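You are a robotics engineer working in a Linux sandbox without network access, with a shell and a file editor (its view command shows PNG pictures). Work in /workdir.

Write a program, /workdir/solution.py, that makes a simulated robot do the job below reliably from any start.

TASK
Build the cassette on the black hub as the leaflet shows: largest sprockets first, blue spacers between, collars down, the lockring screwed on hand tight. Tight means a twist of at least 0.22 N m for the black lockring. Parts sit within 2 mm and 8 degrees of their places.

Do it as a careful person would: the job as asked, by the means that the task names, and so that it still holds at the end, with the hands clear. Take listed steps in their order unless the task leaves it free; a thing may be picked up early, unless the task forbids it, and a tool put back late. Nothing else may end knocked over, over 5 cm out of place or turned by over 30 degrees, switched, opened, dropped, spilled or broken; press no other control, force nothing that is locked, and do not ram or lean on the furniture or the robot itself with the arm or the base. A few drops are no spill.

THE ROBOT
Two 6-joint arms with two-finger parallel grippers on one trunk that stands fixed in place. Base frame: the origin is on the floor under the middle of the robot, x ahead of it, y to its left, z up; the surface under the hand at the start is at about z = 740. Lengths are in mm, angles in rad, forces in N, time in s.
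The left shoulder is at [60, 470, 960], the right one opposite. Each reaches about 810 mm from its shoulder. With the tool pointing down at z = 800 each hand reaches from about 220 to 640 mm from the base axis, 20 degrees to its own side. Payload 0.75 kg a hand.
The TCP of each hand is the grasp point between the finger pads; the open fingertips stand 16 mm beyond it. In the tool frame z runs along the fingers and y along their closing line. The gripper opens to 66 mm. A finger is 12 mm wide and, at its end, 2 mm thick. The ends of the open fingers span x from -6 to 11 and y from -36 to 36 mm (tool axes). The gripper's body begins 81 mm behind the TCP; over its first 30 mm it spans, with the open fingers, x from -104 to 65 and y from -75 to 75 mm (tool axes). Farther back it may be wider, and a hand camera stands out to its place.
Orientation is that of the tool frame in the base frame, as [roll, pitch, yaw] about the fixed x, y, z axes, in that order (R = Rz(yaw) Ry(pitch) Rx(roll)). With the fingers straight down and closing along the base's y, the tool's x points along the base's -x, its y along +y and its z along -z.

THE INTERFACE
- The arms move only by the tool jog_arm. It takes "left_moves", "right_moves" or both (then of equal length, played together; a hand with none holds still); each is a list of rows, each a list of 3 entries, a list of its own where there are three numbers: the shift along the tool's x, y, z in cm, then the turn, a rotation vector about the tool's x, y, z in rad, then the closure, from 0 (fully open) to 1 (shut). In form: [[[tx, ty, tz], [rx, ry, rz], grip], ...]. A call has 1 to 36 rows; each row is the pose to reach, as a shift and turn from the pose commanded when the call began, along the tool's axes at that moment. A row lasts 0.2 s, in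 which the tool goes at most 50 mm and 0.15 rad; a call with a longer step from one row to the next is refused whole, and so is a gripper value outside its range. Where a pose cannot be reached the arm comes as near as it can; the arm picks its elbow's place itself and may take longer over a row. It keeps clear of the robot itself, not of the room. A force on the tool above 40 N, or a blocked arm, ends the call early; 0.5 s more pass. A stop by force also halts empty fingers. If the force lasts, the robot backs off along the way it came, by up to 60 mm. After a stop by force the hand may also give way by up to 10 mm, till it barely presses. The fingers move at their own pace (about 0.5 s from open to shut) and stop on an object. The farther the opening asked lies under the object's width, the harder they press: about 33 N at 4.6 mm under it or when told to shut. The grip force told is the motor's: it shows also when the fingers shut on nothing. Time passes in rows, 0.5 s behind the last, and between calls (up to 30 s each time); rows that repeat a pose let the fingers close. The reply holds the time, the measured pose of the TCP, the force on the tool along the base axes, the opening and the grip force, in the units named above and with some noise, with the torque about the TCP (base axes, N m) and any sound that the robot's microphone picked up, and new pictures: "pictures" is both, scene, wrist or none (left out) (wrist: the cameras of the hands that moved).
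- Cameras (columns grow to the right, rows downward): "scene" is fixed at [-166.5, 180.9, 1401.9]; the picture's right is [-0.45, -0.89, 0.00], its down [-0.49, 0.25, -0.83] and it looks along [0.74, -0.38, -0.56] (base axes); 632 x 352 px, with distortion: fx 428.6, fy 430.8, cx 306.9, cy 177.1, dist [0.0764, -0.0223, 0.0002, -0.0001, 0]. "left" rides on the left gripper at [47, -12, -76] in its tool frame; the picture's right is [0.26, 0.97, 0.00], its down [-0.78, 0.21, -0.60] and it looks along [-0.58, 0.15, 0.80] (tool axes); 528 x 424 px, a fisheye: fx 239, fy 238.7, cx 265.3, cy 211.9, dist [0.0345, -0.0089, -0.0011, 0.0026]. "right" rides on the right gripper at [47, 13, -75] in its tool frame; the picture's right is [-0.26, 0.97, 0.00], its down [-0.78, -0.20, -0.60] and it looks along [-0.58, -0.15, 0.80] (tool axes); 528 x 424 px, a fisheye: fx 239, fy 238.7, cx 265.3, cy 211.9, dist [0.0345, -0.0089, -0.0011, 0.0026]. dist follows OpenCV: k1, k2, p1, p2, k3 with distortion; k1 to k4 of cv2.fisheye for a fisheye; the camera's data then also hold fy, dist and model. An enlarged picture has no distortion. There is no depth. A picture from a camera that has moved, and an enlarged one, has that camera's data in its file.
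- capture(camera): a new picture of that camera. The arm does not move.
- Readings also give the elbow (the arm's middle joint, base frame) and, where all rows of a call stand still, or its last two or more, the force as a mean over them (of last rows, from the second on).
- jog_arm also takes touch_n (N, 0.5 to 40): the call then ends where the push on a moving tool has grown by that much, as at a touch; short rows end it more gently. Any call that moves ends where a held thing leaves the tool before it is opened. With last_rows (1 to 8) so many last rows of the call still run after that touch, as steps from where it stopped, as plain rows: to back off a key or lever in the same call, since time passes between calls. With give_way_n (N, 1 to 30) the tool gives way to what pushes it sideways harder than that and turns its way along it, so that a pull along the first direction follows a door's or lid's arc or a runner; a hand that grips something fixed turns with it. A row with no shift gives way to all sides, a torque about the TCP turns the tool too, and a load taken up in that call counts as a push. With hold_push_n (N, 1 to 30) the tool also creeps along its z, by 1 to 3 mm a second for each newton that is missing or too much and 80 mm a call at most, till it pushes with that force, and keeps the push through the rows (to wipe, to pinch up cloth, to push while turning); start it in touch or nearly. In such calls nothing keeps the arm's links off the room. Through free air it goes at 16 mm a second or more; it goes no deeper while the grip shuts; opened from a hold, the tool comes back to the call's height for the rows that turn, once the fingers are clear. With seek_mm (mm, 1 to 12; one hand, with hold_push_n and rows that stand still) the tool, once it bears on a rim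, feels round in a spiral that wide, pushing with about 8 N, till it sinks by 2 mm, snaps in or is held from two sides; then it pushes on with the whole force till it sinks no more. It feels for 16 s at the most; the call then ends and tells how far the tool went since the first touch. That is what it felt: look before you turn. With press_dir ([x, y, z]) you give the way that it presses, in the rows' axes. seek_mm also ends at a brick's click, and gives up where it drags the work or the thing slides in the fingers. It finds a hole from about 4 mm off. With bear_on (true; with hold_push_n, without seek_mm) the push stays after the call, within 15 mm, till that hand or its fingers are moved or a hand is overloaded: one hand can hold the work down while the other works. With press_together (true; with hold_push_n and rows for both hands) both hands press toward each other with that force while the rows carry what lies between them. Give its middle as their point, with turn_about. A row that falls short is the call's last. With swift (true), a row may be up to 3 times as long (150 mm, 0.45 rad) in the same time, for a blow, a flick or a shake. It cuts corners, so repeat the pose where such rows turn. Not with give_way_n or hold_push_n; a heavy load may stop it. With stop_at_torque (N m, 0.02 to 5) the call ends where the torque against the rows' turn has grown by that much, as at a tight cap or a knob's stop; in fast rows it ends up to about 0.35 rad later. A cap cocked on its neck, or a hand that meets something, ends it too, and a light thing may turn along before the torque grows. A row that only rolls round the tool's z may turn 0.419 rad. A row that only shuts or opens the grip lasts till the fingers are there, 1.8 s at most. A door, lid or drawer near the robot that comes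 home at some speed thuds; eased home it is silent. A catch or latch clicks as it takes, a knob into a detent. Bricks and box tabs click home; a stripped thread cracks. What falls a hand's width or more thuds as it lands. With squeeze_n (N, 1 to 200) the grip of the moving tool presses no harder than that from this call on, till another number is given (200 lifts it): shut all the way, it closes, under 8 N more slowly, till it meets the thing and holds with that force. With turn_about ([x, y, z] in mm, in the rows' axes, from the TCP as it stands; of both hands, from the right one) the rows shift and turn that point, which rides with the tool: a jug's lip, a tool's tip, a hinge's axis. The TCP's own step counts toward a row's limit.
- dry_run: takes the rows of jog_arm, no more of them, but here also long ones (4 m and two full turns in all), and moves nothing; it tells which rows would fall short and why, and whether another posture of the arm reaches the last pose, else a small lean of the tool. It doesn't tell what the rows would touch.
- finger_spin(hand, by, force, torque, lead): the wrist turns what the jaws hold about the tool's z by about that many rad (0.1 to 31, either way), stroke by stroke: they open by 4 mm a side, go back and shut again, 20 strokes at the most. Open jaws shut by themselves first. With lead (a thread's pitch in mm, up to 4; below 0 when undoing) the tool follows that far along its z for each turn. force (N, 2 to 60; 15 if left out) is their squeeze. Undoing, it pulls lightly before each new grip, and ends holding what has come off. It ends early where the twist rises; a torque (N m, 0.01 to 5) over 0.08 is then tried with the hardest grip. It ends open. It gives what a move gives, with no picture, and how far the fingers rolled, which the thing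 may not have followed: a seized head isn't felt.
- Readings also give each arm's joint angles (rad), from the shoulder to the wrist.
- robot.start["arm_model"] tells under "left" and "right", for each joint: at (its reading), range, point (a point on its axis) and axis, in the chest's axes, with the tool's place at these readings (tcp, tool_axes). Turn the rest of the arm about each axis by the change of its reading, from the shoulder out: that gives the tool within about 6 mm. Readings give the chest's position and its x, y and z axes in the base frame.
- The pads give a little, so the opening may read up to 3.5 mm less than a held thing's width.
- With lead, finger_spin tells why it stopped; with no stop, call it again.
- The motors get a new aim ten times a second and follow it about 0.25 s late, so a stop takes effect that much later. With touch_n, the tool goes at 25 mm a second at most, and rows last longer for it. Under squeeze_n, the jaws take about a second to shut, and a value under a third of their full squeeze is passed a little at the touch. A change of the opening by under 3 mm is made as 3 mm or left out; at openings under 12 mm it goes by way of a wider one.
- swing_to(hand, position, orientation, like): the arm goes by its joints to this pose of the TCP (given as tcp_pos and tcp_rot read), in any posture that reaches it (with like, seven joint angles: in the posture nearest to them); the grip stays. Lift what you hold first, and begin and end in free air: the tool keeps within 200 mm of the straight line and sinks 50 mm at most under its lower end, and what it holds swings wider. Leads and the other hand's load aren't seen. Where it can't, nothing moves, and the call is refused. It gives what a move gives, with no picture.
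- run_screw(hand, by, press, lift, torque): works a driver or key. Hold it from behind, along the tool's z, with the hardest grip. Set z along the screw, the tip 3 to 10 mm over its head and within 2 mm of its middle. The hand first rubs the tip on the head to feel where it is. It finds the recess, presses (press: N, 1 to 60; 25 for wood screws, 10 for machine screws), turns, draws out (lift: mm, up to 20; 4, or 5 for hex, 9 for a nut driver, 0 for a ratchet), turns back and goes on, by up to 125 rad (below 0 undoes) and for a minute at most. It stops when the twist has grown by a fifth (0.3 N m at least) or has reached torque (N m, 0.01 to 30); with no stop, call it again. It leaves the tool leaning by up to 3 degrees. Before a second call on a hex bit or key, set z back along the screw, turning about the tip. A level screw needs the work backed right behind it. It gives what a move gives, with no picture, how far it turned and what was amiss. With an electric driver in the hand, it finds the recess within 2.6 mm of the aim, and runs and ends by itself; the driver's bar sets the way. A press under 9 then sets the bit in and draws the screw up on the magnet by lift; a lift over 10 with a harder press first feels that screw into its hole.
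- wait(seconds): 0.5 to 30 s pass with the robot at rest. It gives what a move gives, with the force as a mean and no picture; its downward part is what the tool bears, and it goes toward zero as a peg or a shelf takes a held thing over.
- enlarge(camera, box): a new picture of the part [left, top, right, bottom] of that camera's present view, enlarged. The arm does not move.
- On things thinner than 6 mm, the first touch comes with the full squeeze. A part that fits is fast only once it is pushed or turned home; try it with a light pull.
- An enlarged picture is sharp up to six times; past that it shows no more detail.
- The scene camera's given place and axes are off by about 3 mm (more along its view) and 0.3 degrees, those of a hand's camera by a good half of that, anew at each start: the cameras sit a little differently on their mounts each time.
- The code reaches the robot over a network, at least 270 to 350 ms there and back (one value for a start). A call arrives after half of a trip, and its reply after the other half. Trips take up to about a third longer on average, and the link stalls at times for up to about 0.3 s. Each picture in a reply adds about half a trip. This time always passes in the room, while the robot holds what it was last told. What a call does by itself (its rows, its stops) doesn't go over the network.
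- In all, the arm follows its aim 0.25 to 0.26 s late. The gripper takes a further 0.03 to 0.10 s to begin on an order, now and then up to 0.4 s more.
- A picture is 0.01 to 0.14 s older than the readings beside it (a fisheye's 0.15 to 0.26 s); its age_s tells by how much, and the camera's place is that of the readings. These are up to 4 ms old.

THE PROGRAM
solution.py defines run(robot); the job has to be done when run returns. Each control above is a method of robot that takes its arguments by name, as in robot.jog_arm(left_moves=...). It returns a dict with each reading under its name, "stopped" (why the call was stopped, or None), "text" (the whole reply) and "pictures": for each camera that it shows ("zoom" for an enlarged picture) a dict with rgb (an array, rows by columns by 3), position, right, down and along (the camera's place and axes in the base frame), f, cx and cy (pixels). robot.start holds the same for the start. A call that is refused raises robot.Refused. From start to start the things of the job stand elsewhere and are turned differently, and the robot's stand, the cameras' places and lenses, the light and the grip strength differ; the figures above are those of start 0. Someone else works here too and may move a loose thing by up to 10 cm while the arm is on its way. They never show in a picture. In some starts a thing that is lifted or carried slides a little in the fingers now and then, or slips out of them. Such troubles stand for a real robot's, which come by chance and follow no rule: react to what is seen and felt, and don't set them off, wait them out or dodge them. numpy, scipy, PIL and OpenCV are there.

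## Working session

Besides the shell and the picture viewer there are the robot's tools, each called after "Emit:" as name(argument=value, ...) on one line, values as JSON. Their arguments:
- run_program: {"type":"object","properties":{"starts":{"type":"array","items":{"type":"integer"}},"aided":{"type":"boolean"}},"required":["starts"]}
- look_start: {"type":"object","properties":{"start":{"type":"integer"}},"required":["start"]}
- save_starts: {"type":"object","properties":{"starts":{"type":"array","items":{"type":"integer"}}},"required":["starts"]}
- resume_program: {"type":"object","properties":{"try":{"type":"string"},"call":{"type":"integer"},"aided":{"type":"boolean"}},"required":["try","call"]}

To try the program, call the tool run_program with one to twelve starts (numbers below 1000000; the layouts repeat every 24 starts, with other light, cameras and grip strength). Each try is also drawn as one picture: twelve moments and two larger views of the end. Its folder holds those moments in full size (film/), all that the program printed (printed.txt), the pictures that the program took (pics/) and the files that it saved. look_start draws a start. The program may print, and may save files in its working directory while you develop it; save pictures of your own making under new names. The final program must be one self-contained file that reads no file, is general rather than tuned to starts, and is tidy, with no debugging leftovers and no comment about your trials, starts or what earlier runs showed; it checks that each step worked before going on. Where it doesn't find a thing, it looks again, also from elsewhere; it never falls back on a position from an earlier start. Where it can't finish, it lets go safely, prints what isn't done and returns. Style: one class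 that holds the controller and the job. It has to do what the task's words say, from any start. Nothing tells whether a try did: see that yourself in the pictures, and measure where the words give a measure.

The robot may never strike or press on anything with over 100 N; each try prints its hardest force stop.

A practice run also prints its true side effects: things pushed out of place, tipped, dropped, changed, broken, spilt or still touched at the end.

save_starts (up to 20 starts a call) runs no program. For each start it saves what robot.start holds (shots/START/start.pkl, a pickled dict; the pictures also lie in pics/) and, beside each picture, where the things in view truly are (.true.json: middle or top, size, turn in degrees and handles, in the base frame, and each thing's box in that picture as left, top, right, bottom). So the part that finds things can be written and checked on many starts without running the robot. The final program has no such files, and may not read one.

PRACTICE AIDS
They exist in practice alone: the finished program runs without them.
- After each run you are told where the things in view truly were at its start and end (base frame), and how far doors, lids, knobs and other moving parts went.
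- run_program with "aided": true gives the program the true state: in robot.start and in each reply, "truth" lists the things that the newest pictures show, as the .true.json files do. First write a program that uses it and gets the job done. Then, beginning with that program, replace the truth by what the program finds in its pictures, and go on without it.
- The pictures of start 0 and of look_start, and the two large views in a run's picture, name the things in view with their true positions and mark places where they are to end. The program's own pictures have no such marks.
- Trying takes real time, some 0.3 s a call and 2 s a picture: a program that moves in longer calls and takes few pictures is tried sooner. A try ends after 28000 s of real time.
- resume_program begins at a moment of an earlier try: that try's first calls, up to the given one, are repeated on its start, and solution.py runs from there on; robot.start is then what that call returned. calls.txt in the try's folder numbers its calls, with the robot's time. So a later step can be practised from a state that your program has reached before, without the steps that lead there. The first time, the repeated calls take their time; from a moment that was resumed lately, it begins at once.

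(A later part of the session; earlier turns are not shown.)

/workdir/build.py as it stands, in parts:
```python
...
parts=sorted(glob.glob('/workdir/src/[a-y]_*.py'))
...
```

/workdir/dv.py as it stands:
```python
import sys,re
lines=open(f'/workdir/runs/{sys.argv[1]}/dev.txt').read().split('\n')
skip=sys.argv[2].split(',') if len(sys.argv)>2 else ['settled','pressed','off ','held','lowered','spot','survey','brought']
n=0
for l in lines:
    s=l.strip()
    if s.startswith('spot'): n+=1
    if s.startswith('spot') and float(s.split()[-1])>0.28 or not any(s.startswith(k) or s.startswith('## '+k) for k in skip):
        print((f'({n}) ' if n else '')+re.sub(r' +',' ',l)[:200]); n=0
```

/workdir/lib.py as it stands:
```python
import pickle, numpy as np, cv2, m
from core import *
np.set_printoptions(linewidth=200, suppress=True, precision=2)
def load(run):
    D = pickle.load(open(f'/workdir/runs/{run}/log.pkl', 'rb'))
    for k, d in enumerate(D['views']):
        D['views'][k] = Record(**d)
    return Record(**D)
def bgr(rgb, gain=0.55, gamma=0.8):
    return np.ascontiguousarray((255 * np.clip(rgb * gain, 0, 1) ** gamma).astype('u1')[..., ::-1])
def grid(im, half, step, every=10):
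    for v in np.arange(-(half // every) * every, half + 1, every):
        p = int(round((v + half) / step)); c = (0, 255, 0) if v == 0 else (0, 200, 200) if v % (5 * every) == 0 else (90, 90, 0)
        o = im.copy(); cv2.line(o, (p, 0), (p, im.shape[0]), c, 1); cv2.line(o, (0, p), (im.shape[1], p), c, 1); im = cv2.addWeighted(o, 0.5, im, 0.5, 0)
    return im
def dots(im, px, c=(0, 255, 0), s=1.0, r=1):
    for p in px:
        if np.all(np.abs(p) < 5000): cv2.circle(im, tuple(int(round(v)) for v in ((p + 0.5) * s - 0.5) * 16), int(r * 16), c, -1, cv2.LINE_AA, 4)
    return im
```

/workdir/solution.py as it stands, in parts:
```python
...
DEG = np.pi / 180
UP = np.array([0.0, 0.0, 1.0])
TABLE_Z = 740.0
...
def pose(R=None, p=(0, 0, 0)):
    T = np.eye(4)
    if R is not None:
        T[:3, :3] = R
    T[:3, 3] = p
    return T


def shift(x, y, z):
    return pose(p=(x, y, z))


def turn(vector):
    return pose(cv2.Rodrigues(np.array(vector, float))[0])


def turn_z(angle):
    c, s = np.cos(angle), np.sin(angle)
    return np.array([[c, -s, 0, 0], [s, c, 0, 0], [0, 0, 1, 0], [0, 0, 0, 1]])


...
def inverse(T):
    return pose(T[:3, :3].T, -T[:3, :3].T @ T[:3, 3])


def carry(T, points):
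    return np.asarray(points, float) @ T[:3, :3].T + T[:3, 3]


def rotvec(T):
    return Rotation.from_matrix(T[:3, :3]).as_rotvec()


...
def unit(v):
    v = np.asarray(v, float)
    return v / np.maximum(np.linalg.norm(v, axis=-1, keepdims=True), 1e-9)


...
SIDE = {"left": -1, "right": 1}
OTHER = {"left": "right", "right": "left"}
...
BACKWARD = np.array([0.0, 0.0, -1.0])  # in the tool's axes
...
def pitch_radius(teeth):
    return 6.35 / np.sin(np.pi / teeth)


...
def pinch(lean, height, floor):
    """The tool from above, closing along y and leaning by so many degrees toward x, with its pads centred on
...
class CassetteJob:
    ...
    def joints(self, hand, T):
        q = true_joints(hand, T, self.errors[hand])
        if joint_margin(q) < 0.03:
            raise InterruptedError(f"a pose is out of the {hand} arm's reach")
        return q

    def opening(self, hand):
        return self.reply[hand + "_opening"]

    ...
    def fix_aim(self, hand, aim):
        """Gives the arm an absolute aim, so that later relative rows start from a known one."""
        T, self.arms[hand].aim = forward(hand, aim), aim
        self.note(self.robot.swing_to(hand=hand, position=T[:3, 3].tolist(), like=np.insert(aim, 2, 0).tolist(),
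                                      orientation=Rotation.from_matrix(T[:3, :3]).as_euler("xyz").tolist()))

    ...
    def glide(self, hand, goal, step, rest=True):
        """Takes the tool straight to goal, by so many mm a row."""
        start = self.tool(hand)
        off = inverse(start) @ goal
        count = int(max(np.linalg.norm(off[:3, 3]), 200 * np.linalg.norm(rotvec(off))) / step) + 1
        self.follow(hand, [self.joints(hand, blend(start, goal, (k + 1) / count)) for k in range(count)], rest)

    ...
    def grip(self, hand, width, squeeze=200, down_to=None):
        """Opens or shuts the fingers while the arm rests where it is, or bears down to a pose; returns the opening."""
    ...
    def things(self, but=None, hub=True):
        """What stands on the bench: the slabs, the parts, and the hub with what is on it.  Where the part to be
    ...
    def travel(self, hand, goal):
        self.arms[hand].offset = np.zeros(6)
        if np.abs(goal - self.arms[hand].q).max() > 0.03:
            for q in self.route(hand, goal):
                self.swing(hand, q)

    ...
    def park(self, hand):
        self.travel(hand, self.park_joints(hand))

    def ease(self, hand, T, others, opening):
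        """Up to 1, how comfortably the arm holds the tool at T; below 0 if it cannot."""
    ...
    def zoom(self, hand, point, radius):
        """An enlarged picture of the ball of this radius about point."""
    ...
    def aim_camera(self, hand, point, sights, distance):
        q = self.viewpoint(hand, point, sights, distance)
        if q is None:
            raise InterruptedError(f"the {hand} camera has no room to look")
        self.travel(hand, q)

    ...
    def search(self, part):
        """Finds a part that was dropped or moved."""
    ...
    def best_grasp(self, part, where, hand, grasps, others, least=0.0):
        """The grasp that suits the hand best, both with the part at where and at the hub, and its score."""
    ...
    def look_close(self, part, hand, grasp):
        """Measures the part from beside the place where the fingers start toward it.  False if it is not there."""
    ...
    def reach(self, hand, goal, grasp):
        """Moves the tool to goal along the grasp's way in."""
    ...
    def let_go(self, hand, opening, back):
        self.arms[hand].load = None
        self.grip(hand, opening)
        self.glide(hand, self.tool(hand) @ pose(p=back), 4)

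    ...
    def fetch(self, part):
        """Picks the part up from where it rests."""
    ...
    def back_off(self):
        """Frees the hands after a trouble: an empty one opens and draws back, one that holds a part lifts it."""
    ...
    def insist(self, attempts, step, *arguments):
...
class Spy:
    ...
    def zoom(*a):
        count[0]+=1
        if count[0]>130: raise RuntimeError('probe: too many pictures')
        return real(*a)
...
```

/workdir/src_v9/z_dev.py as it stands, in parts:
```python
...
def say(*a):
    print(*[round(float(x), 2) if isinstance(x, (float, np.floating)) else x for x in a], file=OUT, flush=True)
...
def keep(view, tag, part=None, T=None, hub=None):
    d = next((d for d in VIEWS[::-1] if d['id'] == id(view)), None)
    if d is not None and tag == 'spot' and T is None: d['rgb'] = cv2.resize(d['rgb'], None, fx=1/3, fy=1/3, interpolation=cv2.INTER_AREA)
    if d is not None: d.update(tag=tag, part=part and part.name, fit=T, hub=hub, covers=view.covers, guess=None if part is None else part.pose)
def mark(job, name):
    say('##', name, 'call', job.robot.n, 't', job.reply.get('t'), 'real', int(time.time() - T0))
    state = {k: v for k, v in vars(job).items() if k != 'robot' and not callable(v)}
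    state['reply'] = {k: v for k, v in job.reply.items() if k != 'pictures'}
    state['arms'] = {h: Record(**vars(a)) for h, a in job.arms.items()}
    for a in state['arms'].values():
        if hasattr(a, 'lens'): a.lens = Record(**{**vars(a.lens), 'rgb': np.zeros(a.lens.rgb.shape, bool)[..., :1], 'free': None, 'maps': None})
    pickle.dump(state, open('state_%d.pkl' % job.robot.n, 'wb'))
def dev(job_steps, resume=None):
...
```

View /workdir/runs/039_start3/film.png

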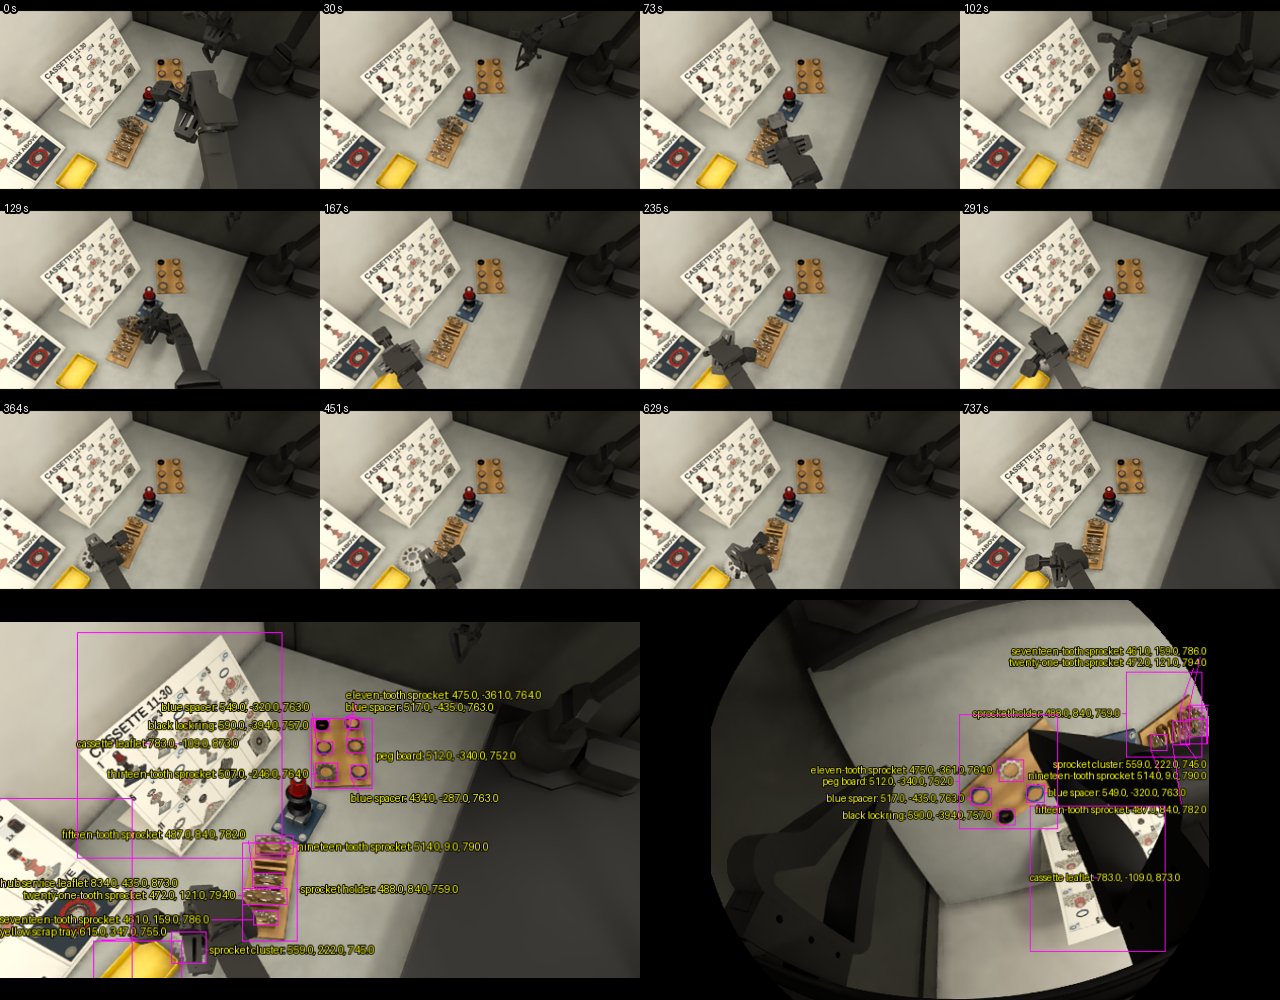

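```bash
cd /workdir && for d in runs/031* runs/033* runs/034* runs/036* runs/037* runs/038*; do r=$(basename $d); echo "== $r"; python3 dv.py $r | grep -v spot | awk '/done sprocket cluster/{exit} {print}' | grep -E "confirm|take|gripped|TROUBLE|drag" | cut -c1-130 | head -28; done
```

```text
== 031_start3
 take left face True 0.0 1.0 0.46 0.33
 gripped 10.0 33.1 [-0.85 -0.01 0.2 ] [0.7, -1.0, 0.8]
TROUBLE the sprocket cluster left the fingers
 confirm [520.24 41.9 811.9 ] [ 0.07 -1. 0.02] 0.49
 take left face True 0.0 1.0 0.49 0.33
 gripped 10.0 33.0 [-0.75 0. 0.58] [-2.5, 6.0, -0.1]
== 031_start9
 take left face True 0.0 1.0 0.38 0.35
 gripped 10.0 32.6 [ 1.72 0.63 -1.2 ] [2.1, -2.1, 0.0]
TROUBLE the sprocket cluster left the fingers
 confirm [476.79 51.16 811.25] [ 0.36 -0.93 -0.02] 0.6
 take left face True 0.0 1.0 0.39 0.35
 gripped 10.0 33.0 [-0.98 -0.5 0.15] [-1.2, 4.2, 0.3]
== 033_start12
 take left face True 0.0 1.0 0.73 0.37
 gripped 10.2 23.2 [ 0.14 -0.34 0.09] [-3.7, 3.3, 0.2]
TROUBLE the sprocket cluster left the fingers
 confirm [614.88 15.71 743.26] [ 0. 0. -1.] 0.52
 drag left 0.12 [ 0.31 -0.53 -0.79] [-0.39 0.68 -0.62] [-61.28 51.42 0. ]
TROUBLE a pose is out of the left arm's reach
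 confirm [615.16 15.5 743.38] [ 0. 0. -1.] 0.52
 drag left 0.12 [ 0.31 -0.53 -0.79] [-0.39 0.68 -0.62] [-61.28 51.42 0. ]
 dragged [ 2.5 -1.06 0.76] [-3.3, 1.8, -0.4]
TROUBLE the sprocket cluster lay where it could not be gripped
 confirm [614.21 18.17 744.3 ] [-0. -0. -1.] 0.54
 drag left 0.12 [ 0.31 -0.53 -0.79] [-0.39 0.68 -0.62] [-61.28 51.42 0. ]
 dragged [ 1.3 -1.46 0.72] [-5.6, 2.9, 0.0]
TROUBLE the sprocket cluster lay where it could not be gripped
 confirm [612.55 20.74 744.09] [-0. -0. -1.] 0.53
 drag left 0.12 [ 0.31 -0.53 -0.79] [-0.39 0.68 -0.62] [-61.28 51.42 0. ]
 dragged [ 2.54 -3.26 1.98] [-2.4, 1.6, -1.0]
TROUBLE the sprocket cluster lay where it could not be gripped
 confirm [610.32 23.82 744.17] [-0. -0. -1.] 0.54
 drag left 0.12 [ 0.31 -0.53 -0.79] [-0.39 0.68 -0.62] [-40. 69.28 0. ]
TROUBLE a pose is out of the left arm's reach
 confirm [608.33 24.24 743.49] [ 0. 0. -1.] 0.52
 drag left 0.12 [ 0.31 -0.53 -0.79] [-0.39 0.68 -0.62] [-40. 69.28 0. ]
TROUBLE a pose is out of the left arm's reach
 take right rim True 0.0 1.0 0.82 0.7
 gripped 40.8 22.6 [ 0.39 -0.38 -0.16] [-2.4, -0.7, 0.3]
TROUBLE the first spacer left the fingers
 confirm [ 428.68 -200.23 763.96] [-0. -0. 1.] 0.67
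== 033_start7
 take left face True 0.0 1.0 0.58 0.36
 gripped 10.0 32.9 [ 0.75 -0.7 0.31] [1.6, -0.8, 0.8]
TROUBLE the sprocket cluster left the fingers
 confirm [612.5 4.59 744.34] [-0. -0. -1.] 0.58
TROUBLE there is no room to grip the sprocket cluster
 confirm [611.63 4.38 744.37] [-0.01 -0. -1. ] 0.57
TROUBLE there is no room to grip the sprocket cluster
 confirm [611.84 4.23 744.57] [-0.01 -0. -1. ] 0.57
TROUBLE there is no room to grip the sprocket cluster
 confirm [611.49 4.35 744.52] [-0.01 -0. -1. ] 0.57
TROUBLE there is no room to grip the sprocket cluster
 confirm [611.81 4.3 744.3 ] [-0.01 -0. -1. ] 0.57
TROUBLE there is no room to grip the sprocket cluster
 confirm [611.6 4.39 743.9 ] [-0.01 -0. -1. ] 0.56
TROUBLE there is no room to grip the sprocket cluster
 take right rim True 0.0 1.0 0.83 0.75
 gripped 40.4 33.2 [ 0.06 -0.52 -0.81] [-3.0, -1.2, -1.1]
TROUBLE the first spacer left the fingers
 confirm [ 217.48 -167.89 744.17] [-0. 0.01 1. ] 0.51
 take right rim True 2.5 0.5 0.83 0.72
 gripped 40.6 32.8 [ 0.62 -1.35 -1.67] [3.2, 6.8, 1.4]
 take left face True 0.0 1.0 0.56 0.36
 gripped 0.7 33.1 [ 0.21 -1.03 0.31] [1.3, -0.1, -0.7]
TROUBLE the 21-tooth sprocket left the fingers
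 confirm [506.49 122.57 790.96] [-0.31 0.65 0.69] 0.1
 confirm [508.15 130.35 796.65] [ 0. -0.02 1. ] 0.09
 confirm [509.16 131.3 793.66] [ 0.2 0.98 -0. ] 0.56
 take left face True 0.0 1.0 0.47 0.36
== 034_start10
 take left face True 0.0 1.0 0.29 0.35
 gripped 10.2 22.1 [-0.82 -0.18 1.26] [-2.7, 6.2, 0.5]
TROUBLE the sprocket cluster left the fingers
== 034_start12
 take left face True 0.0 1.0 0.73 0.37
 gripped 10.1 23.3 [-0.37 -0.63 0.47] [7.5, -8.1, 2.4]
TROUBLE the sprocket cluster left the fingers
 confirm [604.26 54.88 744.14] [-0. 0.01 -1. ] 0.53
 take left wall False 0.0 0.15 0.12 None
 gripped 46.6 22.8 [ 1.17 -0.22 0.13] [1.5, -2.1, -2.3]
TROUBLE the sprocket cluster left the fingers
 confirm [274.81 -64.99 744.76] [-0. 0. -1.] 0.59
 take right wall False 0.0 0.5 0.77 None
 gripped 44.9 22.5 [-0.47 0.06 -0.14] [-1.1, -0.7, 1.1]
 take left face True 0.0 1.0 0.64 0.37
 gripped 10.3 23.1 [ 0.31 -0.16 -0.29] [2.0, -1.5, -0.2]
== 034_start16
 take left face True 0.0 1.0 0.81 0.35
 gripped 9.9 32.9 [0.34 0.23 0.66] [1.6, -0.5, 0.6]
TROUBLE the sprocket cluster left the fingers
 confirm [422.37 57.25 810.48] [-0.14 -0.99 -0.02] 0.54
 take left face True 0.0 1.0 0.81 0.35
 gripped 9.9 33.3 [ 1.3 -0.61 -0.26] [-0.6, 0.8, -0.3]
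== 034_start21
 take left face True 0.0 1.0 0.43 0.35
 gripped 10.0 27.9 [0.26 0.19 0.43] [0.1, 0.9, -0.8]
TROUBLE the sprocket cluster left the fingers
 confirm [ 486.61 -270.63 772.26] [-0.17 0.13 -0.98] 0.64
 take right wall False 0.0 0.5 0.9 None
 gripped 44.6 29.5 [-0.67 -0.29 -0.05] [-2.4, -0.4, -0.3]
 take left face True 0.0 1.0 0.79 0.35
 gripped 10.0 28.7 [ 0.38 -0.21 -0.53] [-0.4, -0.5, 0.1]
== 034_start3
 take left face True 0.0 1.0 0.46 0.33
 gripped 10.0 32.4 [ 0.26 -0.12 -0.21] [2.4, 0.1, 0.0]
TROUBLE the sprocket cluster left the fingers
 confirm [538.1 54.11 809.51] [ 0.08 -0.98 -0.19] 0.48
 take left face True 0.0 1.0 0.33 0.33
 gripped 10.0 33.9 [ 0.54 -0.35 0.11] [-2.3, 3.8, -1.3]
== 034_start7
 take left face True 0.0 1.0 0.59 0.36
 gripped 10.0 33.7 [ 1.64 -0.66 0.63] [0.5, -0.1, 0.5]
TROUBLE the sprocket cluster left the fingers
 confirm [616.57 -27.21 743.22] [ 0.01 -0. 1. ] 0.59
 drag right 0.1 [ 0.37 0.64 -0.67] [0.85 0.06 0.53] [ 8.68 -49.24 0. ]
 dragged [-11.11 8.49 -8.14] [-2.3, 1.3, 4.3]
TROUBLE the sprocket cluster lay where it could not be gripped
 confirm [617.44 -28.17 744.19] [0.01 0. 1. ] 0.54
 drag right 0.1 [ 0.37 0.64 -0.67] [0.85 0.06 0.53] [ 8.68 -49.24 0. ]
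 dragged [-8. 5.61 -8.27] [-2.4, 0.6, 4.5]
TROUBLE the sprocket cluster lay where it could not be gripped
 confirm [617.58 -28.31 744.06] [0. 0. 1.] 0.55
 drag right 0.1 [ 0.37 0.64 -0.67] [0.85 0.06 0.53] [ 8.68 -49.24 0. ]
 dragged [-10.09 8.02 -8.1 ] [5.3, 3.9, 1.9]
TROUBLE the sprocket cluster lay where it could not be gripped
 confirm [617.61 -27.99 744.42] [0. 0. 1.] 0.55
 drag right 0.1 [ 0.37 0.64 -0.67] [0.85 0.06 0.53] [ 8.68 -49.24 0. ]
 dragged [-9.62 8.62 -8.17] [-4.0, 1.1, 3.7]
TROUBLE the sprocket cluster lay where it could not be gripped
 confirm [617.57 -28.53 744.4 ] [0. 0. 1.] 0.53
 drag right 0.1 [ 0.37 0.64 -0.67] [0.85 0.06 0.53] [ 8.68 -49.24 0. ]
 dragged [-9.58 8.06 -8.17] [4.2, 3.7, 1.2]
TROUBLE the sprocket cluster lay where it could not be gripped
 confirm [617.52 -28.09 744.38] [0.01 0. 1. ] 0.56
 drag right 0.1 [ 0.37 0.64 -0.67] [0.85 0.06 0.53] [ 8.68 -49.24 0. ]
 dragged [-9.49 9.1 -8.13] [-2.6, 1.7, 2.7]
TROUBLE the sprocket cluster lay where it could not be gripped
## GAVE UP sprocket cluster the sprocket cluster lay where it could not be gripped lost
== 036_start44
 take left face True 0.0 1.0 0.63 0.35
 gripped 0.8 33.2 [ 0.41 0.17 -0.72] [-0.8, 2.0, 1.6]
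 confirm [355.99 32.27 741.27] [-0. -0. 1.] 0.65
 take right wall False 2.5 0.2 0.43 None
 gripped 0.0 23.6 [-3.7 -0.48 -5.38] [-1.3, -3.0, 1.0]
 confirm [357.32 35.49 741.02] [-0. -0. 1.] 0.65
 take right wall False 2.5 0.2 0.41 None
 gripped 20.9 0.1 [-2.42 -0.8 -2.43] [0.6, 2.2, -0.3]
 confirm [358.73 35.53 740.83] [-0. -0. 1.] 0.63
 take right wall False 2.5 0.2 0.41 None
 gripped 23.9 0.0 [-1.36 1.63 -1.6 ] [-5.0, -6.9, 0.8]
 confirm [358.6 36.32 740.91] [-0. -0. 1.] 0.63
 take right wall False 2.5 0.12 0.27 None
 gripped 17.9 32.8 [-0.21 0.15 -2.33] [-1.6, -2.9, 0.3]
 confirm [358.41 34.79 741.1 ] [-0. -0. 1.] 0.63
 take right wall False 2.5 0.12 0.28 None
 gripped 26.2 1.6 [-0.09 0.66 -2.68] [5.3, 9.5, 1.2]
 confirm [358.28 34.66 741.27] [-0. -0. 1.] 0.64
 take right wall False 2.5 0.12 0.28 None
 gripped 25.5 2.0 [ 0.1 -0.11 -2.51] [6.3, 9.5, 2.2]
 confirm [370.42 46.8 741.17] [-0. -0. 1.] 0.62
 take right wall False 2.5 0.2 0.32 None
 gripped 0.0 25.7 [-2.93 3.34 -3.53] [5.0, 9.9, -0.1]
 confirm [364.91 52.35 740.88] [-0. -0. 1.] 0.62
 take right wall False 2.5 0.2 0.32 None
 gripped 21.3 1.1 [-1.13 1. -1.72] [6.3, 10.4, 1.3]
 confirm [365.49 53. 740.93] [-0. -0. 1.] 0.62
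 take right wall False 2.5 0.2 0.31 None
== 036_start47
 take left face True 0.0 1.0 0.59 0.35
 gripped 1.2 20.1 [-0.59 0.06 -0.1 ] [1.5, -1.8, -0.2]
 confirm [357.87 40.37 741.04] [-0. -0. 1.] 0.64
 take right wall False 2.5 0.2 0.42 None
 confirm [357.87 41.33 741.2 ] [-0. -0. 1.] 0.63
 take right wall False 2.5 0.2 0.41 None
 gripped 25.9 2.6 [-2.19 1.17 -2.5 ] [5.0, 8.1, 5.1]
 confirm [357.01 41.39 741.12] [-0. -0. 1.] 0.63
 take right wall False 2.5 0.2 0.42 None
 gripped 19.0 6.1 [-1.71 0.57 -2.79] [-1.5, -1.3, 3.4]
 confirm [356.77 41.61 740.97] [-0. -0. 1.] 0.62
 take left wall False 2.5 0.12 0.59 None
 gripped 19.0 19.7 [-0.55 -0.69 -3.78] [-2.4, 3.8, 2.1]
 confirm [354.05 40.48 741.31] [-0. -0. 1.] 0.64
 take right wall False 2.5 0.12 0.29 None
 gripped 33.1 2.9 [-0.22 -0.57 -3.33] [5.0, 8.1, 6.3]
 confirm [354.3 40.41 741.16] [-0. -0. 1.] 0.64
 take right wall False 2.5 0.12 0.3 None
 gripped 18.7 9.5 [-0.28 -1.21 -3.65] [-0.7, -0.2, 1.1]
 confirm [352.16 40.3 741.29] [-0. -0. 1.] 0.64
 take right wall False 2.5 0.2 0.43 None
 gripped 0.0 14.5 [-3.51 0.12 -4.37] [-2.8, -5.5, -0.3]
 confirm [352.3 41.74 741.17] [-0. -0. 1.] 0.63
 take right wall False 2.5 0.2 0.43 None
 gripped 23.8 0.1 [-1.46 -1. -2.99] [-0.6, -1.6, -1.2]
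 confirm [353.32 42.07 741.25] [-0. -0. 1.] 0.63
 take right wall False 2.5 0.2 0.42 None
 gripped 19.0 6.7 [-2.72 0.95 -2.82] [3.6, 5.6, 4.0]
== 037_start12
 take left face True 0.0 1.0 0.73 0.36
 gripped 10.2 23.4 [ 1.34 -0.33 -1.11] [-0.8, 1.7, -0.6]
TROUBLE the sprocket cluster left the fingers
 confirm [ 607.47 -140.15 750.92] [ 0.09 -0. 1. ] 0.59
 take right wall False 0.0 0.1 0.07 None
 gripped 35.1 22.8 [ 3.97 -1.31 -7.2 ] [-7.2, -3.9, 5.2]
TROUBLE the sprocket cluster left the fingers
 confirm [ 612.94 -145.67 751.02] [0.09 0. 1. ] 0.61
 take right wall False 0.0 0.1 0.06 None
 gripped 36.2 22.6 [ 3.42 -1. -5.98] [12.3, 7.3, 2.0]
TROUBLE the sprocket cluster left the fingers
 confirm [ 619.77 -156.16 750.35] [0.08 0. 1. ] 0.59
 take right wall False 0.0 0.1 0.06 None
 gripped 46.5 22.6 [-0.22 0.12 -0.59] [15.3, 9.1, -0.6]
TROUBLE the sprocket cluster left the fingers
 confirm [ 602.5 -217.18 750.14] [ 0.08 -0.02 1. ] 0.57
 take right wall False 0.0 0.25 0.35 None
 gripped 52.1 23.4 [ 0.16 -0.21 -0.33] [11.0, 5.6, 0.5]
TROUBLE the fingers missed the sprocket cluster
 take right wall False 0.0 0.25 0.28 None
 gripped 49.4 23.2 [-0.32 0.09 -0.18] [-1.2, -1.2, 0.0]
TROUBLE the sprocket cluster is not to be seen in the fingers
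TROUBLE the sprocket cluster is not to be seen in the fingers
 take right rim True 0.0 1.0 0.82 0.71
 gripped 40.8 22.8 [ 0.6 0.3 -0.02] [4.6, 2.8, 0.0]
 take left face True 0.0 1.0 0.87 0.34
 gripped 1.1 22.4 [-0.79 -0.3 -0.53] [0.0, 0.1, 0.5]
TROUBLE the 21-tooth sprocket left the fingers
== 037_start21
 take left face True 0.0 1.0 0.43 0.34
 gripped 10.0 28.7 [ 0.88 0.39 -0.58] [-2.9, 7.1, 0.0]
== 037_start3
 take left face True 0.0 1.0 0.46 0.33
 gripped 10.2 32.9 [-1.73 -0.51 0.74] [3.6, -7.6, 0.3]
TROUBLE the sprocket cluster left the fingers
 confirm [505.67 51. 802.87] [-0.01 -0.49 0.87] 0.51
 take left face True 0.0 1.0 0.39 0.33
 gripped 10.1 32.5 [-0.79 0.81 -0.06] [-1.8, 2.4, 0.6]
== 037_start9
 take left face True 0.0 1.0 0.38 0.35
 gripped 10.0 33.0 [ 1.01 0.23 -1.28] [1.8, -2.3, -0.1]
TROUBLE the sprocket cluster left the fingers
 confirm [476.49 51.65 811.79] [ 0.36 -0.93 -0.02] 0.59
 take left face True 0.0 1.0 0.38 0.35
 gripped 10.0 33.0 [-0.32 -0.04 -0.65] [0.0, 2.7, -1.3]
== 038_start12
 take left face True 0.0 1.0 0.73 0.37
 gripped 10.2 23.4 [ 0.54 -0.42 -0.47] [-2.8, 3.8, -0.6]
 confirm [543.04 146.55 741.84] [-0.01 0. -1. ] 0.55
 take left wall False 0.0 0.5 0.14 None
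 gripped 46.5 22.4 [ 0.6 -0.39 -0.07] [-4.4, 1.3, 0.2]
 take right face True 0.0 1.0 0.9 None
 gripped 10.3 23.0 [0.01 0.13 0.05] [0.0, 0.8, 0.1]
 take left face True 0.0 1.0 0.59 0.36
 gripped 10.3 23.0 [-0.84 -0.67 0.5 ] [-1.7, 2.7, 0.8]
 confirm [529.8 37.85 745.09] [-0. -0. -1.] 0.56
 take left wall False 0.0 0.5 0.21 None
 gripped 44.5 22.8 [0.81 0.21 0.07] [2.5, -2.4, -0.9]
 take right face True 0.0 1.0 0.97 0.36
 gripped 10.3 23.4 [ 0.04 -0.37 -0.67] [-4.7, -4.2, -0.3]
 take left face True 0.0 1.0 0.92 0.35
 gripped 10.3 23.1 [ 0.75 -0.06 0.25] [2.0, -1.3, -0.4]
== 038_start21
 take left face True 0.0 1.0 0.43 0.34
 gripped 10.2 29.0 [-1.53 -0.69 1.49] [0.5, -2.6, 1.0]
 confirm [559.24 132.59 744.49] [0. 0. 1.] 0.57
 take left wall False 2.5 0.15 0.24 None
 gripped 42.4 28.5 [-0.3 -1.23 -4.21] [-7.4, 5.6, 9.0]
TROUBLE the sprocket cluster left the fingers
 confirm [557.7 135.1 744.33] [-0. -0. 1.] 0.57
 take left wall False 2.5 0.15 0.22 None
 gripped 43.6 28.1 [-0.91 -0. -3.48] [8.1, -4.4, 14.3]
TROUBLE the sprocket cluster left the fingers
 confirm [557.68 139.29 744.51] [-0. -0. 1.] 0.56
 drag left 0.0 0.24 [ 0.28 -0.19 -0.94] [-0.78 0.52 -0.34] [-4.34 24.62 0. ]
 dragged [-2.22 0.5 -4.96] [4.7, -3.1, -1.8]
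TROUBLE the sprocket cluster lay where it could not be gripped
 confirm [557.61 140.04 744.49] [-0. -0. 1.] 0.56
 drag left 0.0 0.24 [ 0.29 -0.19 -0.94] [-0.78 0.52 -0.34] [-4.34 24.62 0. ]
 dragged [-2.2 1.07 -5.69] [9.3, -4.2, -2.1]
TROUBLE the sprocket cluster lay where it could not be gripped
 confirm [557.46 140.93 744.62] [-0. -0. 1.] 0.55
 take left wall False 2.5 0.15 0.25 None
 gripped 43.8 27.4 [-0.97 -0.08 -3.65] [5.6, -3.0, 12.1]
TROUBLE the sprocket cluster left the fingers
 confirm [558.08 145.95 744.61] [-0. -0. 1.] 0.56
 take left wall False 2.5 0.15 0.27 None
 gripped 44.4 27.9 [-0.36 -1.52 -3.8 ] [-6.6, 3.6, 11.3]
TROUBLE the sprocket cluster left the fingers
 confirm [556.13 146.29 744.31] [-0. -0. 1.] 0.57
 drag left 0.0 0.24 [ 0.21 -0.27 -0.94] [-0.96 0.11 -0.24] [-12.5 21.65 0. ]
== 038_start3
 take left face True 0.0 1.0 0.45 0.33
 gripped 10.0 32.6 [-0.88 -0.67 0.4 ] [0.8, -0.7, -0.8]
== 038_start7
 take left face True 0.0 1.0 0.58 0.36
 gripped 10.0 33.1 [-0.09 -1.04 0.52] [-0.2, 0.8, -0.1]
 confirm [598.01 111.15 758.47] [ 0.24 -0.04 0.97] 0.59
 drag left 0.0 0.19 [ 0.17 -0.59 -0.79] [-0.84 0.34 -0.44] [-4.34 24.62 0. ]
 dragged [-1.33 -1.41 -3.3 ] [-0.1, -0.3, -1.3]
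TROUBLE the sprocket cluster lay where it could not be gripped
 confirm [598.27 111.27 758.59] [ 0.24 -0.04 0.97] 0.59
 drag left 0.0 0.19 [ 0.17 -0.59 -0.79] [-0.84 0.34 -0.44] [-4.34 24.62 0. ]
 dragged [-3.08 -0.73 -6.1 ] [2.2, -0.4, -1.3]
TROUBLE the sprocket cluster lay where it could not be gripped
 confirm [597.97 112.66 757.84] [ 0.24 -0.04 0.97] 0.58
 drag left 0.0 0.24 [ 0.1 -0.33 -0.94] [-0.96 -0.28 -0. ] [-4.34 24.62 0. ]
 dragged [-1.54 -0.44 -4.15] [-4.6, 1.0, -2.2]
TROUBLE the sprocket cluster lay where it could not be gripped
 confirm [597.52 113.02 757.77] [ 0.24 -0.04 0.97] 0.64
 drag left 0.0 0.24 [ 0.1 -0.33 -0.94] [-0.96 -0.28 -0. ] [-4.34 24.62 0. ]
 dragged [-2.1 -0.67 -4.94] [-2.4, 1.7, -1.7]
TROUBLE the sprocket cluster lay where it could not be gripped
 confirm [597.74 113.39 757.6 ] [ 0.24 -0.04 0.97] 0.64
 drag left 0.0 0.24 [ 0.1 -0.33 -0.94] [-0.96 -0.28 0. ] [-4.34 24.62 0. ]
 dragged [-3.36 -0.8 -4.33] [-6.1, 3.1, -1.3]
TROUBLE the sprocket cluster lay where it could not be gripped
 confirm [597.52 114.37 757.59] [ 0.24 -0.04 0.97] 0.64
 drag left 0.0 0.24 [ 0.1 -0.33 -0.94] [-0.96 -0.28 0. ] [-4.34 24.62 0. ]
 dragged [-2.29 -0.46 -6.43] [-2.5, 0.8, -1.8]
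TROUBLE the sprocket cluster lay where it could not be gripped
 confirm [598.8 114.33 759.28] [ 0.19 -0.05 0.98] 0.37
 drag left 0.0 0.19 [ 0.37 -0.49 -0.79] [-0.24 -0.87 0.44] [-4.34 24.62 0. ]
```

```bash
cd /workdir && cat > src/zz_cone.py <<'EOF'
def lay(job,part):
    hand=part.holder; things=job.things(); tool=inverse(job.arms[hand].held); options=[]
    for R in Rotation.random(6000,job.random).as_matrix():
        h=part.radius*np.hypot(*R[2,:2])+part.height/2
        T=pose(R,(320,-70,TABLE_Z+h+1))
        if R[2,2]>0.4 and job.ease(hand,T@tool,things,job.opening(hand))>0.2: options.append((T@tool,-h))
    goal=max(options,key=second)[0]
    job.park(OTHER[hand]); job.travel(hand,job.joints(hand,shift(0,0,25)@goal)); job.glide(hand,goal,2)
    part.state='lost'; job.let_go(hand,part.grasp.spread,part.grasp.back)
def custom(part,outer,count,height,floor,press,play,lean,phase=0):
    inner=part.bore-2
    tool=shift(0,(outer+inner)/2,-press)@pinch(lean,height,floor)
    return [Record(T=turn_z(a)@tool,kind='wall',press=press,own=False,worth=1.0,width=outer-inner,spread=min(outer-inner+play,66),back=30*BACKWARD,at_hub=None) for a in (np.arange(count)+phase)*2*np.pi/count-np.pi/2]
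def trial(job,part,spec,squeeze):
    say('## TRIAL',spec,squeeze)
    job.search(part)
    grasps=custom(part,*spec); hand='right'
    grasp,_=job.best_grasp(part,part.pose,hand,[g for g in grasps if abs((part.pose@g.T)[0,1])>0.8] or grasps,job.things(part))
    job.park('left'); job.grip(hand,grasp.spread); job.look_close(part,hand,grasp)
    grasp=min(grasps,key=lambda g:np.linalg.norm(rotvec(inverse(part.pose@g.T)@job.tool(hand))))
    goal=part.pose@grasp.T
    job.reach(hand,goal,grasp)
    tip=carry(goal,(0,0,16)); side=unit(goal[:3,0]*(1,1,0)); side=side*np.sign(-side[1])
    job.aim_camera('left',tip,[turn_z(a*DEG)[:3,:3]@side-k*UP for k in (0.25,0.4,0.6,0.8) for a in (0,15,-15,30,-30)],190)
    def shot(tag):
        v=job.zoom('left',tip+8*UP,48); keep(v,tag); say('   ',tag,job.robot.n,job.opening(hand),job.reply[hand+'_gripper_force'],(inverse(goal)@job.tool(hand))[:3,3],job.reply[hand+'_ft_force'])
    job.grip(hand,0,squeeze,down_to=goal if grasp.press else None); shot('grip')
    with suppress(InterruptedError):
        for z in (5,10,18,35):
            job.glide(hand,shift(0,0,z)@goal,2); shot('up%d'%z)
            if job.opening(hand)<5: break
        else:
            say('## HELD'); job.glide(hand,shift(0,0,4)@goal,2)
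    part.state='lost'; job.let_go(hand,grasp.spread+4,grasp.back)
def regain(job,part):
    if part.state=='lost': job.search(part)
    if part.state in ('home','found'): job.fetch(part)
def trials(job):
    part=job.parts[0]
    for spec,squeeze in SPECS:
        try: trial(job,part,spec,squeeze)
        except InterruptedError as e:
            say('TROUBLE',e); part.state='lost'
            with suppress(InterruptedError): job.back_off()
def probe(job):
    for hand in SIDE: job.fix_aim(hand, job.arms[hand].q)
    job.insist(4,job.survey); job.insist(4,job.find_hub)
    job.insist(3,regain,job,job.parts[0]); lay(job,job.parts[0]); job.park('left'); mark(job,'laid')
    trials(job)
R24,R27,R30=(pitch_radius(n)+1.4 for n in (24,27,30))
SPECS=[((R27,27,0,-3.42,2.5,7,0),200),((R27,27,0,-3.42,2.5,7,0),12),((R30,30,-4.32,-5.22,2.5,12,0),200),((R30,30,-4.32,-5.22,2.5,12,0),12),((R24,24,4.32,0.9,0,12,0),200)]
run=dev(probe)
EOF
python3 build.py src/z_dev.py src/zz_cone.py && python3 -c "import ast;ast.parse(open('solution.py').read())"
```

```text
(no output)
```

Emit:
run_program(starts=[21], aided=true)

```text
start 21: the program ran to its end; ended at 501 s after 228 calls; force stops 0; side effects: none; picture: runs/040_start21/film.png
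truly, at the start (base frame, mm): sprocket cluster middle [465.0, 49.0, 812.0], turned 108.0 degrees; blue spacer middle [408.0, -244.0, 763.0], turned -100.0 degrees; twenty-one-tooth sprocket middle [438.0, 125.0, 794.0], turned 18.0 degrees; blue spacer middle [379.0, -411.0, 763.0], turned -100.0 degrees; nineteen-tooth sprocket middle [476.0, 11.0, 790.0], turned 18.0 degrees; blue spacer middle [476.0, -341.0, 763.0], turned -100.0 degrees; seventeen-tooth sprocket middle [426.0, 163.0, 786.0], turned 18.0 degrees; fifteen-tooth sprocket middle [452.0, 88.0, 782.0], turned -72.0 degrees; thirteen-tooth sprocket middle [491.0, -258.0, 764.0], turned -100.0 degrees; eleven-tooth sprocket middle [393.0, -327.0, 764.0], turned -100.0 degrees; black lockring middle [462.0, -425.0, 757.0], turned -100.0 degrees; sprocket holder middle [452.0, 88.0, 759.0], turned -72.0 degrees; peg board middle [435.0, -334.0, 752.0], turned -100.0 degrees
truly, at the end (base frame, mm): sprocket cluster middle [322.0, -62.0, 745.0], turned -146.0 degrees; blue spacer middle [408.0, -244.0, 763.0], turned -100.0 degrees; twenty-one-tooth sprocket middle [438.0, 125.0, 794.0], turned 18.0 degrees; blue spacer middle [379.0, -411.0, 763.0], turned -100.0 degrees; nineteen-tooth sprocket middle [476.0, 11.0, 790.0], turned 18.0 degrees; blue spacer middle [476.0, -341.0, 763.0], turned -100.0 degrees; seventeen-tooth sprocket middle [426.0, 163.0, 786.0], turned 18.0 degrees; fifteen-tooth sprocket middle [454.0, 88.0, 782.0], turned -158.0 degrees; thirteen-tooth sprocket middle [491.0, -258.0, 764.0], turned -100.0 degrees; eleven-tooth sprocket middle [393.0, -327.0, 764.0], turned -100.0 degrees; black lockring middle [462.0, -425.0, 757.0], turned -100.0 degrees; sprocket holder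 middle [452.0, 87.0, 759.0], turned -72.0 degrees; peg board middle [435.0, -334.0, 752.0], turned -100.0 degrees; yellow scrap tray middle [620.0, 290.0, 755.0], turned -90.0 degrees
```

```bash
cd /workdir && python3 dv.py 040_start21 | grep -v spot | cut -c1-200; python3 show.py 360 plain 040_start21:grip,up5,up10,up18,up35
```

```text
hub [ 509.01 -104.33 897.18] [-0.24 1.1 0.18] [0. 0. 0.03] 0.78
 grasp left face True 0.0 1.0 0.45 0.34 37.44
 close [ 0.47 -0.85 0.81] [ -1.28 0.63 -120.14] 0.59
 take left face True 0.0 1.0 0.43 0.34
 gripped 10.0 28.6 [ 0.62 0.13 -0.78] [-0.1, 0.1, 0.0]
## laid call 57 t 171.3 real 134
## TRIAL (np.float64(56.097567442834716), 27, 0, -3.42, 2.5, 7, 0) 200
 confirm [321.01 -54.82 744.58] [0. 0. 1.] 0.49
 close [ 0.25 1.08 -0.07] [ -0. -0.13 -120.06] 0.59
 grip 87 42.8 28.7 [-1.49 -0.94 -2.62] [-0.3, 4.1, 13.4]
call 88 jog_arm t 231.8 STOP stopped in row 5 (right hand): the held thing left the tool; the commanded pose is now the measured one [] [286.2, 27.4, 785.7] [291.3, -62.3, 764.2]
## TRIAL (np.float64(56.097567442834716), 27, 0, -3.42, 2.5, 7, 0) 12
 confirm [321.9 -56.05 744.69] [ 0. -0. 1.] 0.57
 close [-0.26 -0.3 -0.12] [ 0.22 -0.05 -0. ] 0.58
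 route lacks left 11.1 3 [177.06 12.43]
 grip 122 43.6 10.6 [-0.91 -0.35 -2.48] [-2.6, -2.9, 9.5]
 up5 124 38.0 10.9 [ 0.45 -1.97 -7.22] [0.0, -0.6, 1.0]
call 125 jog_arm t 300.4 STOP stopped in row 5 (right hand): the held thing left the tool; the commanded pose is now the measured one [] [289.7, 30.0, 779.7] [291.1, -63.5, 764.4]
## TRIAL (np.float64(62.14900368276073), 30, -4.32, -5.22, 2.5, 12, 0) 200
 confirm [324.1 -57.41 744.8 ] [ 0. -0. 1.] 0.56
 close [ 0.07 0.19 -0.33] [ 0.17 0.25 120.03] 0.59
 grip 156 44.6 28.7 [-1.28 0.44 -4.35] [-4.4, -5.0, 10.6]
 up5 158 36.8 28.2 [ -1.1 -1.96 -11.45] [0.8, 0.0, 6.8]
call 159 jog_arm t 363.3 STOP stopped in row 5 (right hand): the held thing left the tool; the commanded pose is now the measured one [] [300.8, 13.7, 786.0] [292.2, -72.6, 764.4]
## TRIAL (np.float64(62.14900368276073), 30, -4.32, -5.22, 2.5, 12, 0) 12
 confirm [324.09 -57. 744.7 ] [ 0. -0. 1.] 0.57
 close [ 0.51 -0.26 -0.1 ] [ 0.08 -0.26 120.01] 0.61
 grip 192 46.8 4.3 [-0.46 1.23 -2.97] [-1.9, -4.4, 14.4]
 up5 194 42.8 10.9 [-0.15 0.56 -6.18] [1.1, 1.6, 4.5]
 up10 196 37.2 10.0 [ 0.22 0.38 -11.07] [2.8, 6.0, 5.0]
call 197 jog_arm t 432.4 STOP stopped in row 5 (right hand): the held thing left the tool; the commanded pose is now the measured one [] [299.0, 15.8, 784.5] [289.7, -73.3, 766.9]
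## TRIAL (np.float64(50.04923960468147), 24, 4.32, 0.9, 0, 12, 0) 200
 confirm [318.86 -61.71 744.82] [ 0. -0. 1.] 0.57
 close [-0.08 -0.04 -0.11] [ 0.11 -0.23 120.02] 0.6
 grip 224 38.0 27.9 [ 0.4 -1.19 -1.1 ] [0.1, -1.7, 3.6]
call 225 jog_arm t 495.0 STOP stopped in row 4 (right hand): the held thing left the tool; the commanded pose is now the measured one [] [295.1, 23.2, 777.6] [292.6, -74.7, 764.7]
## end call 228 t 500.5 real 415

9
```

View /workdir/v/m.png

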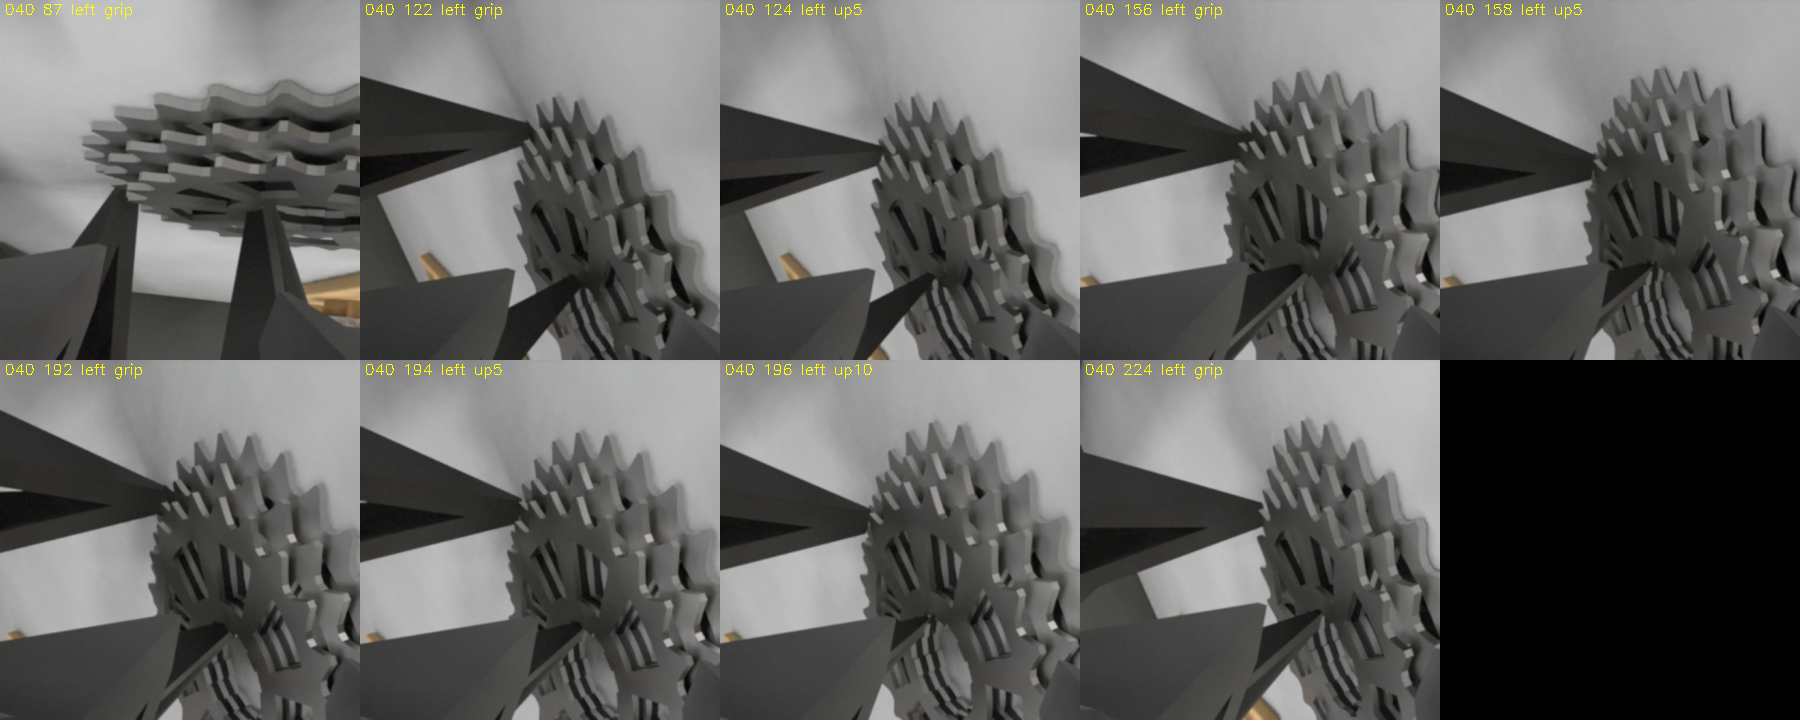

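```bash
cd /workdir && python3 - <<'EOF'
s=open('src/zz_cone.py').read()
a=s.index('def custom'); b=s.index('def regain')
s=s[:a]+'''def custom(part,floor,press,lean):
    tool=shift(0,0,-press)@pinch(lean,5.2,floor)
    return [Record(T=turn_z(a*DEG)@tool,kind='bore',press=press,own=False,worth=1.0,width=18,spread=8,back=30*BACKWARD,at_hub=None) for a in range(0,360,10)]
def trial(job,part,spec,squeeze):
    say('## TRIAL',spec,squeeze)
    job.search(part)
    grasps=custom(part,*spec); hand='right'
    grasp,_=job.best_grasp(part,part.pose,hand,[g for g in grasps if abs((part.pose@g.T)[0,1])>0.8] or grasps,job.things(part))
    job.park('left'); job.grip(hand,36); job.look_close(part,hand,grasp); job.grip(hand,8)
    grasp=min(grasps,key=lambda g:np.linalg.norm(rotvec(inverse(part.pose@g.T)@job.tool(hand))))
    goal=part.pose@grasp.T
    job.reach(hand,goal,grasp)
    tip=carry(goal,(0,0,16)); side=unit(goal[:3,0]*(1,1,0)); side=side*np.sign(-side[1])
    job.aim_camera('left',tip,[turn_z(a*DEG)[:3,:3]@side-k*UP for k in (0.25,0.4,0.6,0.8) for a in (0,15,-15,30,-30)],190)
    def shot(tag):
        v=job.zoom('left',tip+18*UP,60); keep(v,tag); say('   ',tag,job.robot.n,job.opening(hand),job.reply[hand+'_gripper_force'],(inverse(goal)@job.tool(hand))[:3,3],job.reply[hand+'_ft_force'])
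    job.grip(hand,66,squeeze,down_to=goal if grasp.press else None); shot('grip')
    with suppress(InterruptedError):
        for z in (5,10,18,35):
            job.glide(hand,shift(0,0,z)@goal,2); shot('up%d'%z)
            if job.opening(hand)>40: break
        else:
            say('## HELD'); job.glide(hand,shift(0,0,35)@goal@turn((0,0.3,0)),4); shot('up35'); job.glide(hand,shift(0,0,35)@goal,4); job.glide(hand,shift(0,0,4)@goal,2)
    part.state='lost'; job.let_go(hand,8,grasp.back)
'''+s[b:]
s=s[:s.index('SPECS=')]+'''SPECS=[((-5.22,2.5,0),200),((-2,0,0),200),((-5.22,2.5,14),200)]
run=dev(trials,('040_start21',57))
'''
open('src/zz_cone.py','w').write(s)
EOF
python3 build.py src/z_dev.py src/zz_cone.py && python3 -c "import ast;ast.parse(open('solution.py').read())"; ls runs/040_start21
```

```text
calls.txt
dev.txt
film
film.png
log.pkl
pics
printed.txt
solution.py
state_57.pkl
```

Emit:
resume_program(try="040_start21", call=57, aided=true)

```text
start 21: the program ran to its end; ended at 381 s after 103 calls; force stops 0; side effects: none; picture: runs/041_start21/film.png
truly, at the start (base frame, mm): sprocket cluster middle [465.0, 49.0, 812.0], turned 108.0 degrees; blue spacer middle [408.0, -244.0, 763.0], turned -100.0 degrees; twenty-one-tooth sprocket middle [438.0, 125.0, 794.0], turned 18.0 degrees; blue spacer middle [379.0, -411.0, 763.0], turned -100.0 degrees; nineteen-tooth sprocket middle [476.0, 11.0, 790.0], turned 18.0 degrees; blue spacer middle [476.0, -341.0, 763.0], turned -100.0 degrees; seventeen-tooth sprocket middle [426.0, 163.0, 786.0], turned 18.0 degrees; fifteen-tooth sprocket middle [452.0, 88.0, 782.0], turned -72.0 degrees; thirteen-tooth sprocket middle [491.0, -258.0, 764.0], turned -100.0 degrees; eleven-tooth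 sprocket middle [393.0, -327.0, 764.0], turned -100.0 degrees; black lockring middle [462.0, -425.0, 757.0], turned -100.0 degrees; sprocket holder middle [452.0, 88.0, 759.0], turned -72.0 degrees; peg board middle [435.0, -334.0, 752.0], turned -100.0 degrees
truly, at the end (base frame, mm): sprocket cluster middle [320.0, -57.0, 745.0], turned -141.0 degrees; blue spacer middle [408.0, -244.0, 763.0], turned -100.0 degrees; twenty-one-tooth sprocket middle [438.0, 125.0, 794.0], turned 18.0 degrees; blue spacer middle [379.0, -411.0, 763.0], turned -100.0 degrees; nineteen-tooth sprocket middle [476.0, 11.0, 790.0], turned 18.0 degrees; blue spacer middle [476.0, -341.0, 763.0], turned -100.0 degrees; seventeen-tooth sprocket middle [426.0, 163.0, 786.0], turned 18.0 degrees; fifteen-tooth sprocket middle [454.0, 88.0, 782.0], turned -158.0 degrees; thirteen-tooth sprocket middle [491.0, -258.0, 764.0], turned -100.0 degrees; eleven-tooth sprocket middle [393.0, -327.0, 764.0], turned -100.0 degrees; black lockring middle [462.0, -425.0, 757.0], turned -100.0 degrees; sprocket holder middle [452.0, 87.0, 759.0], turned -72.0 degrees; peg board middle [435.0, -334.0, 752.0], turned -100.0 degrees; yellow scrap tray middle [620.0, 290.0, 755.0], turned -90.0 degrees
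```

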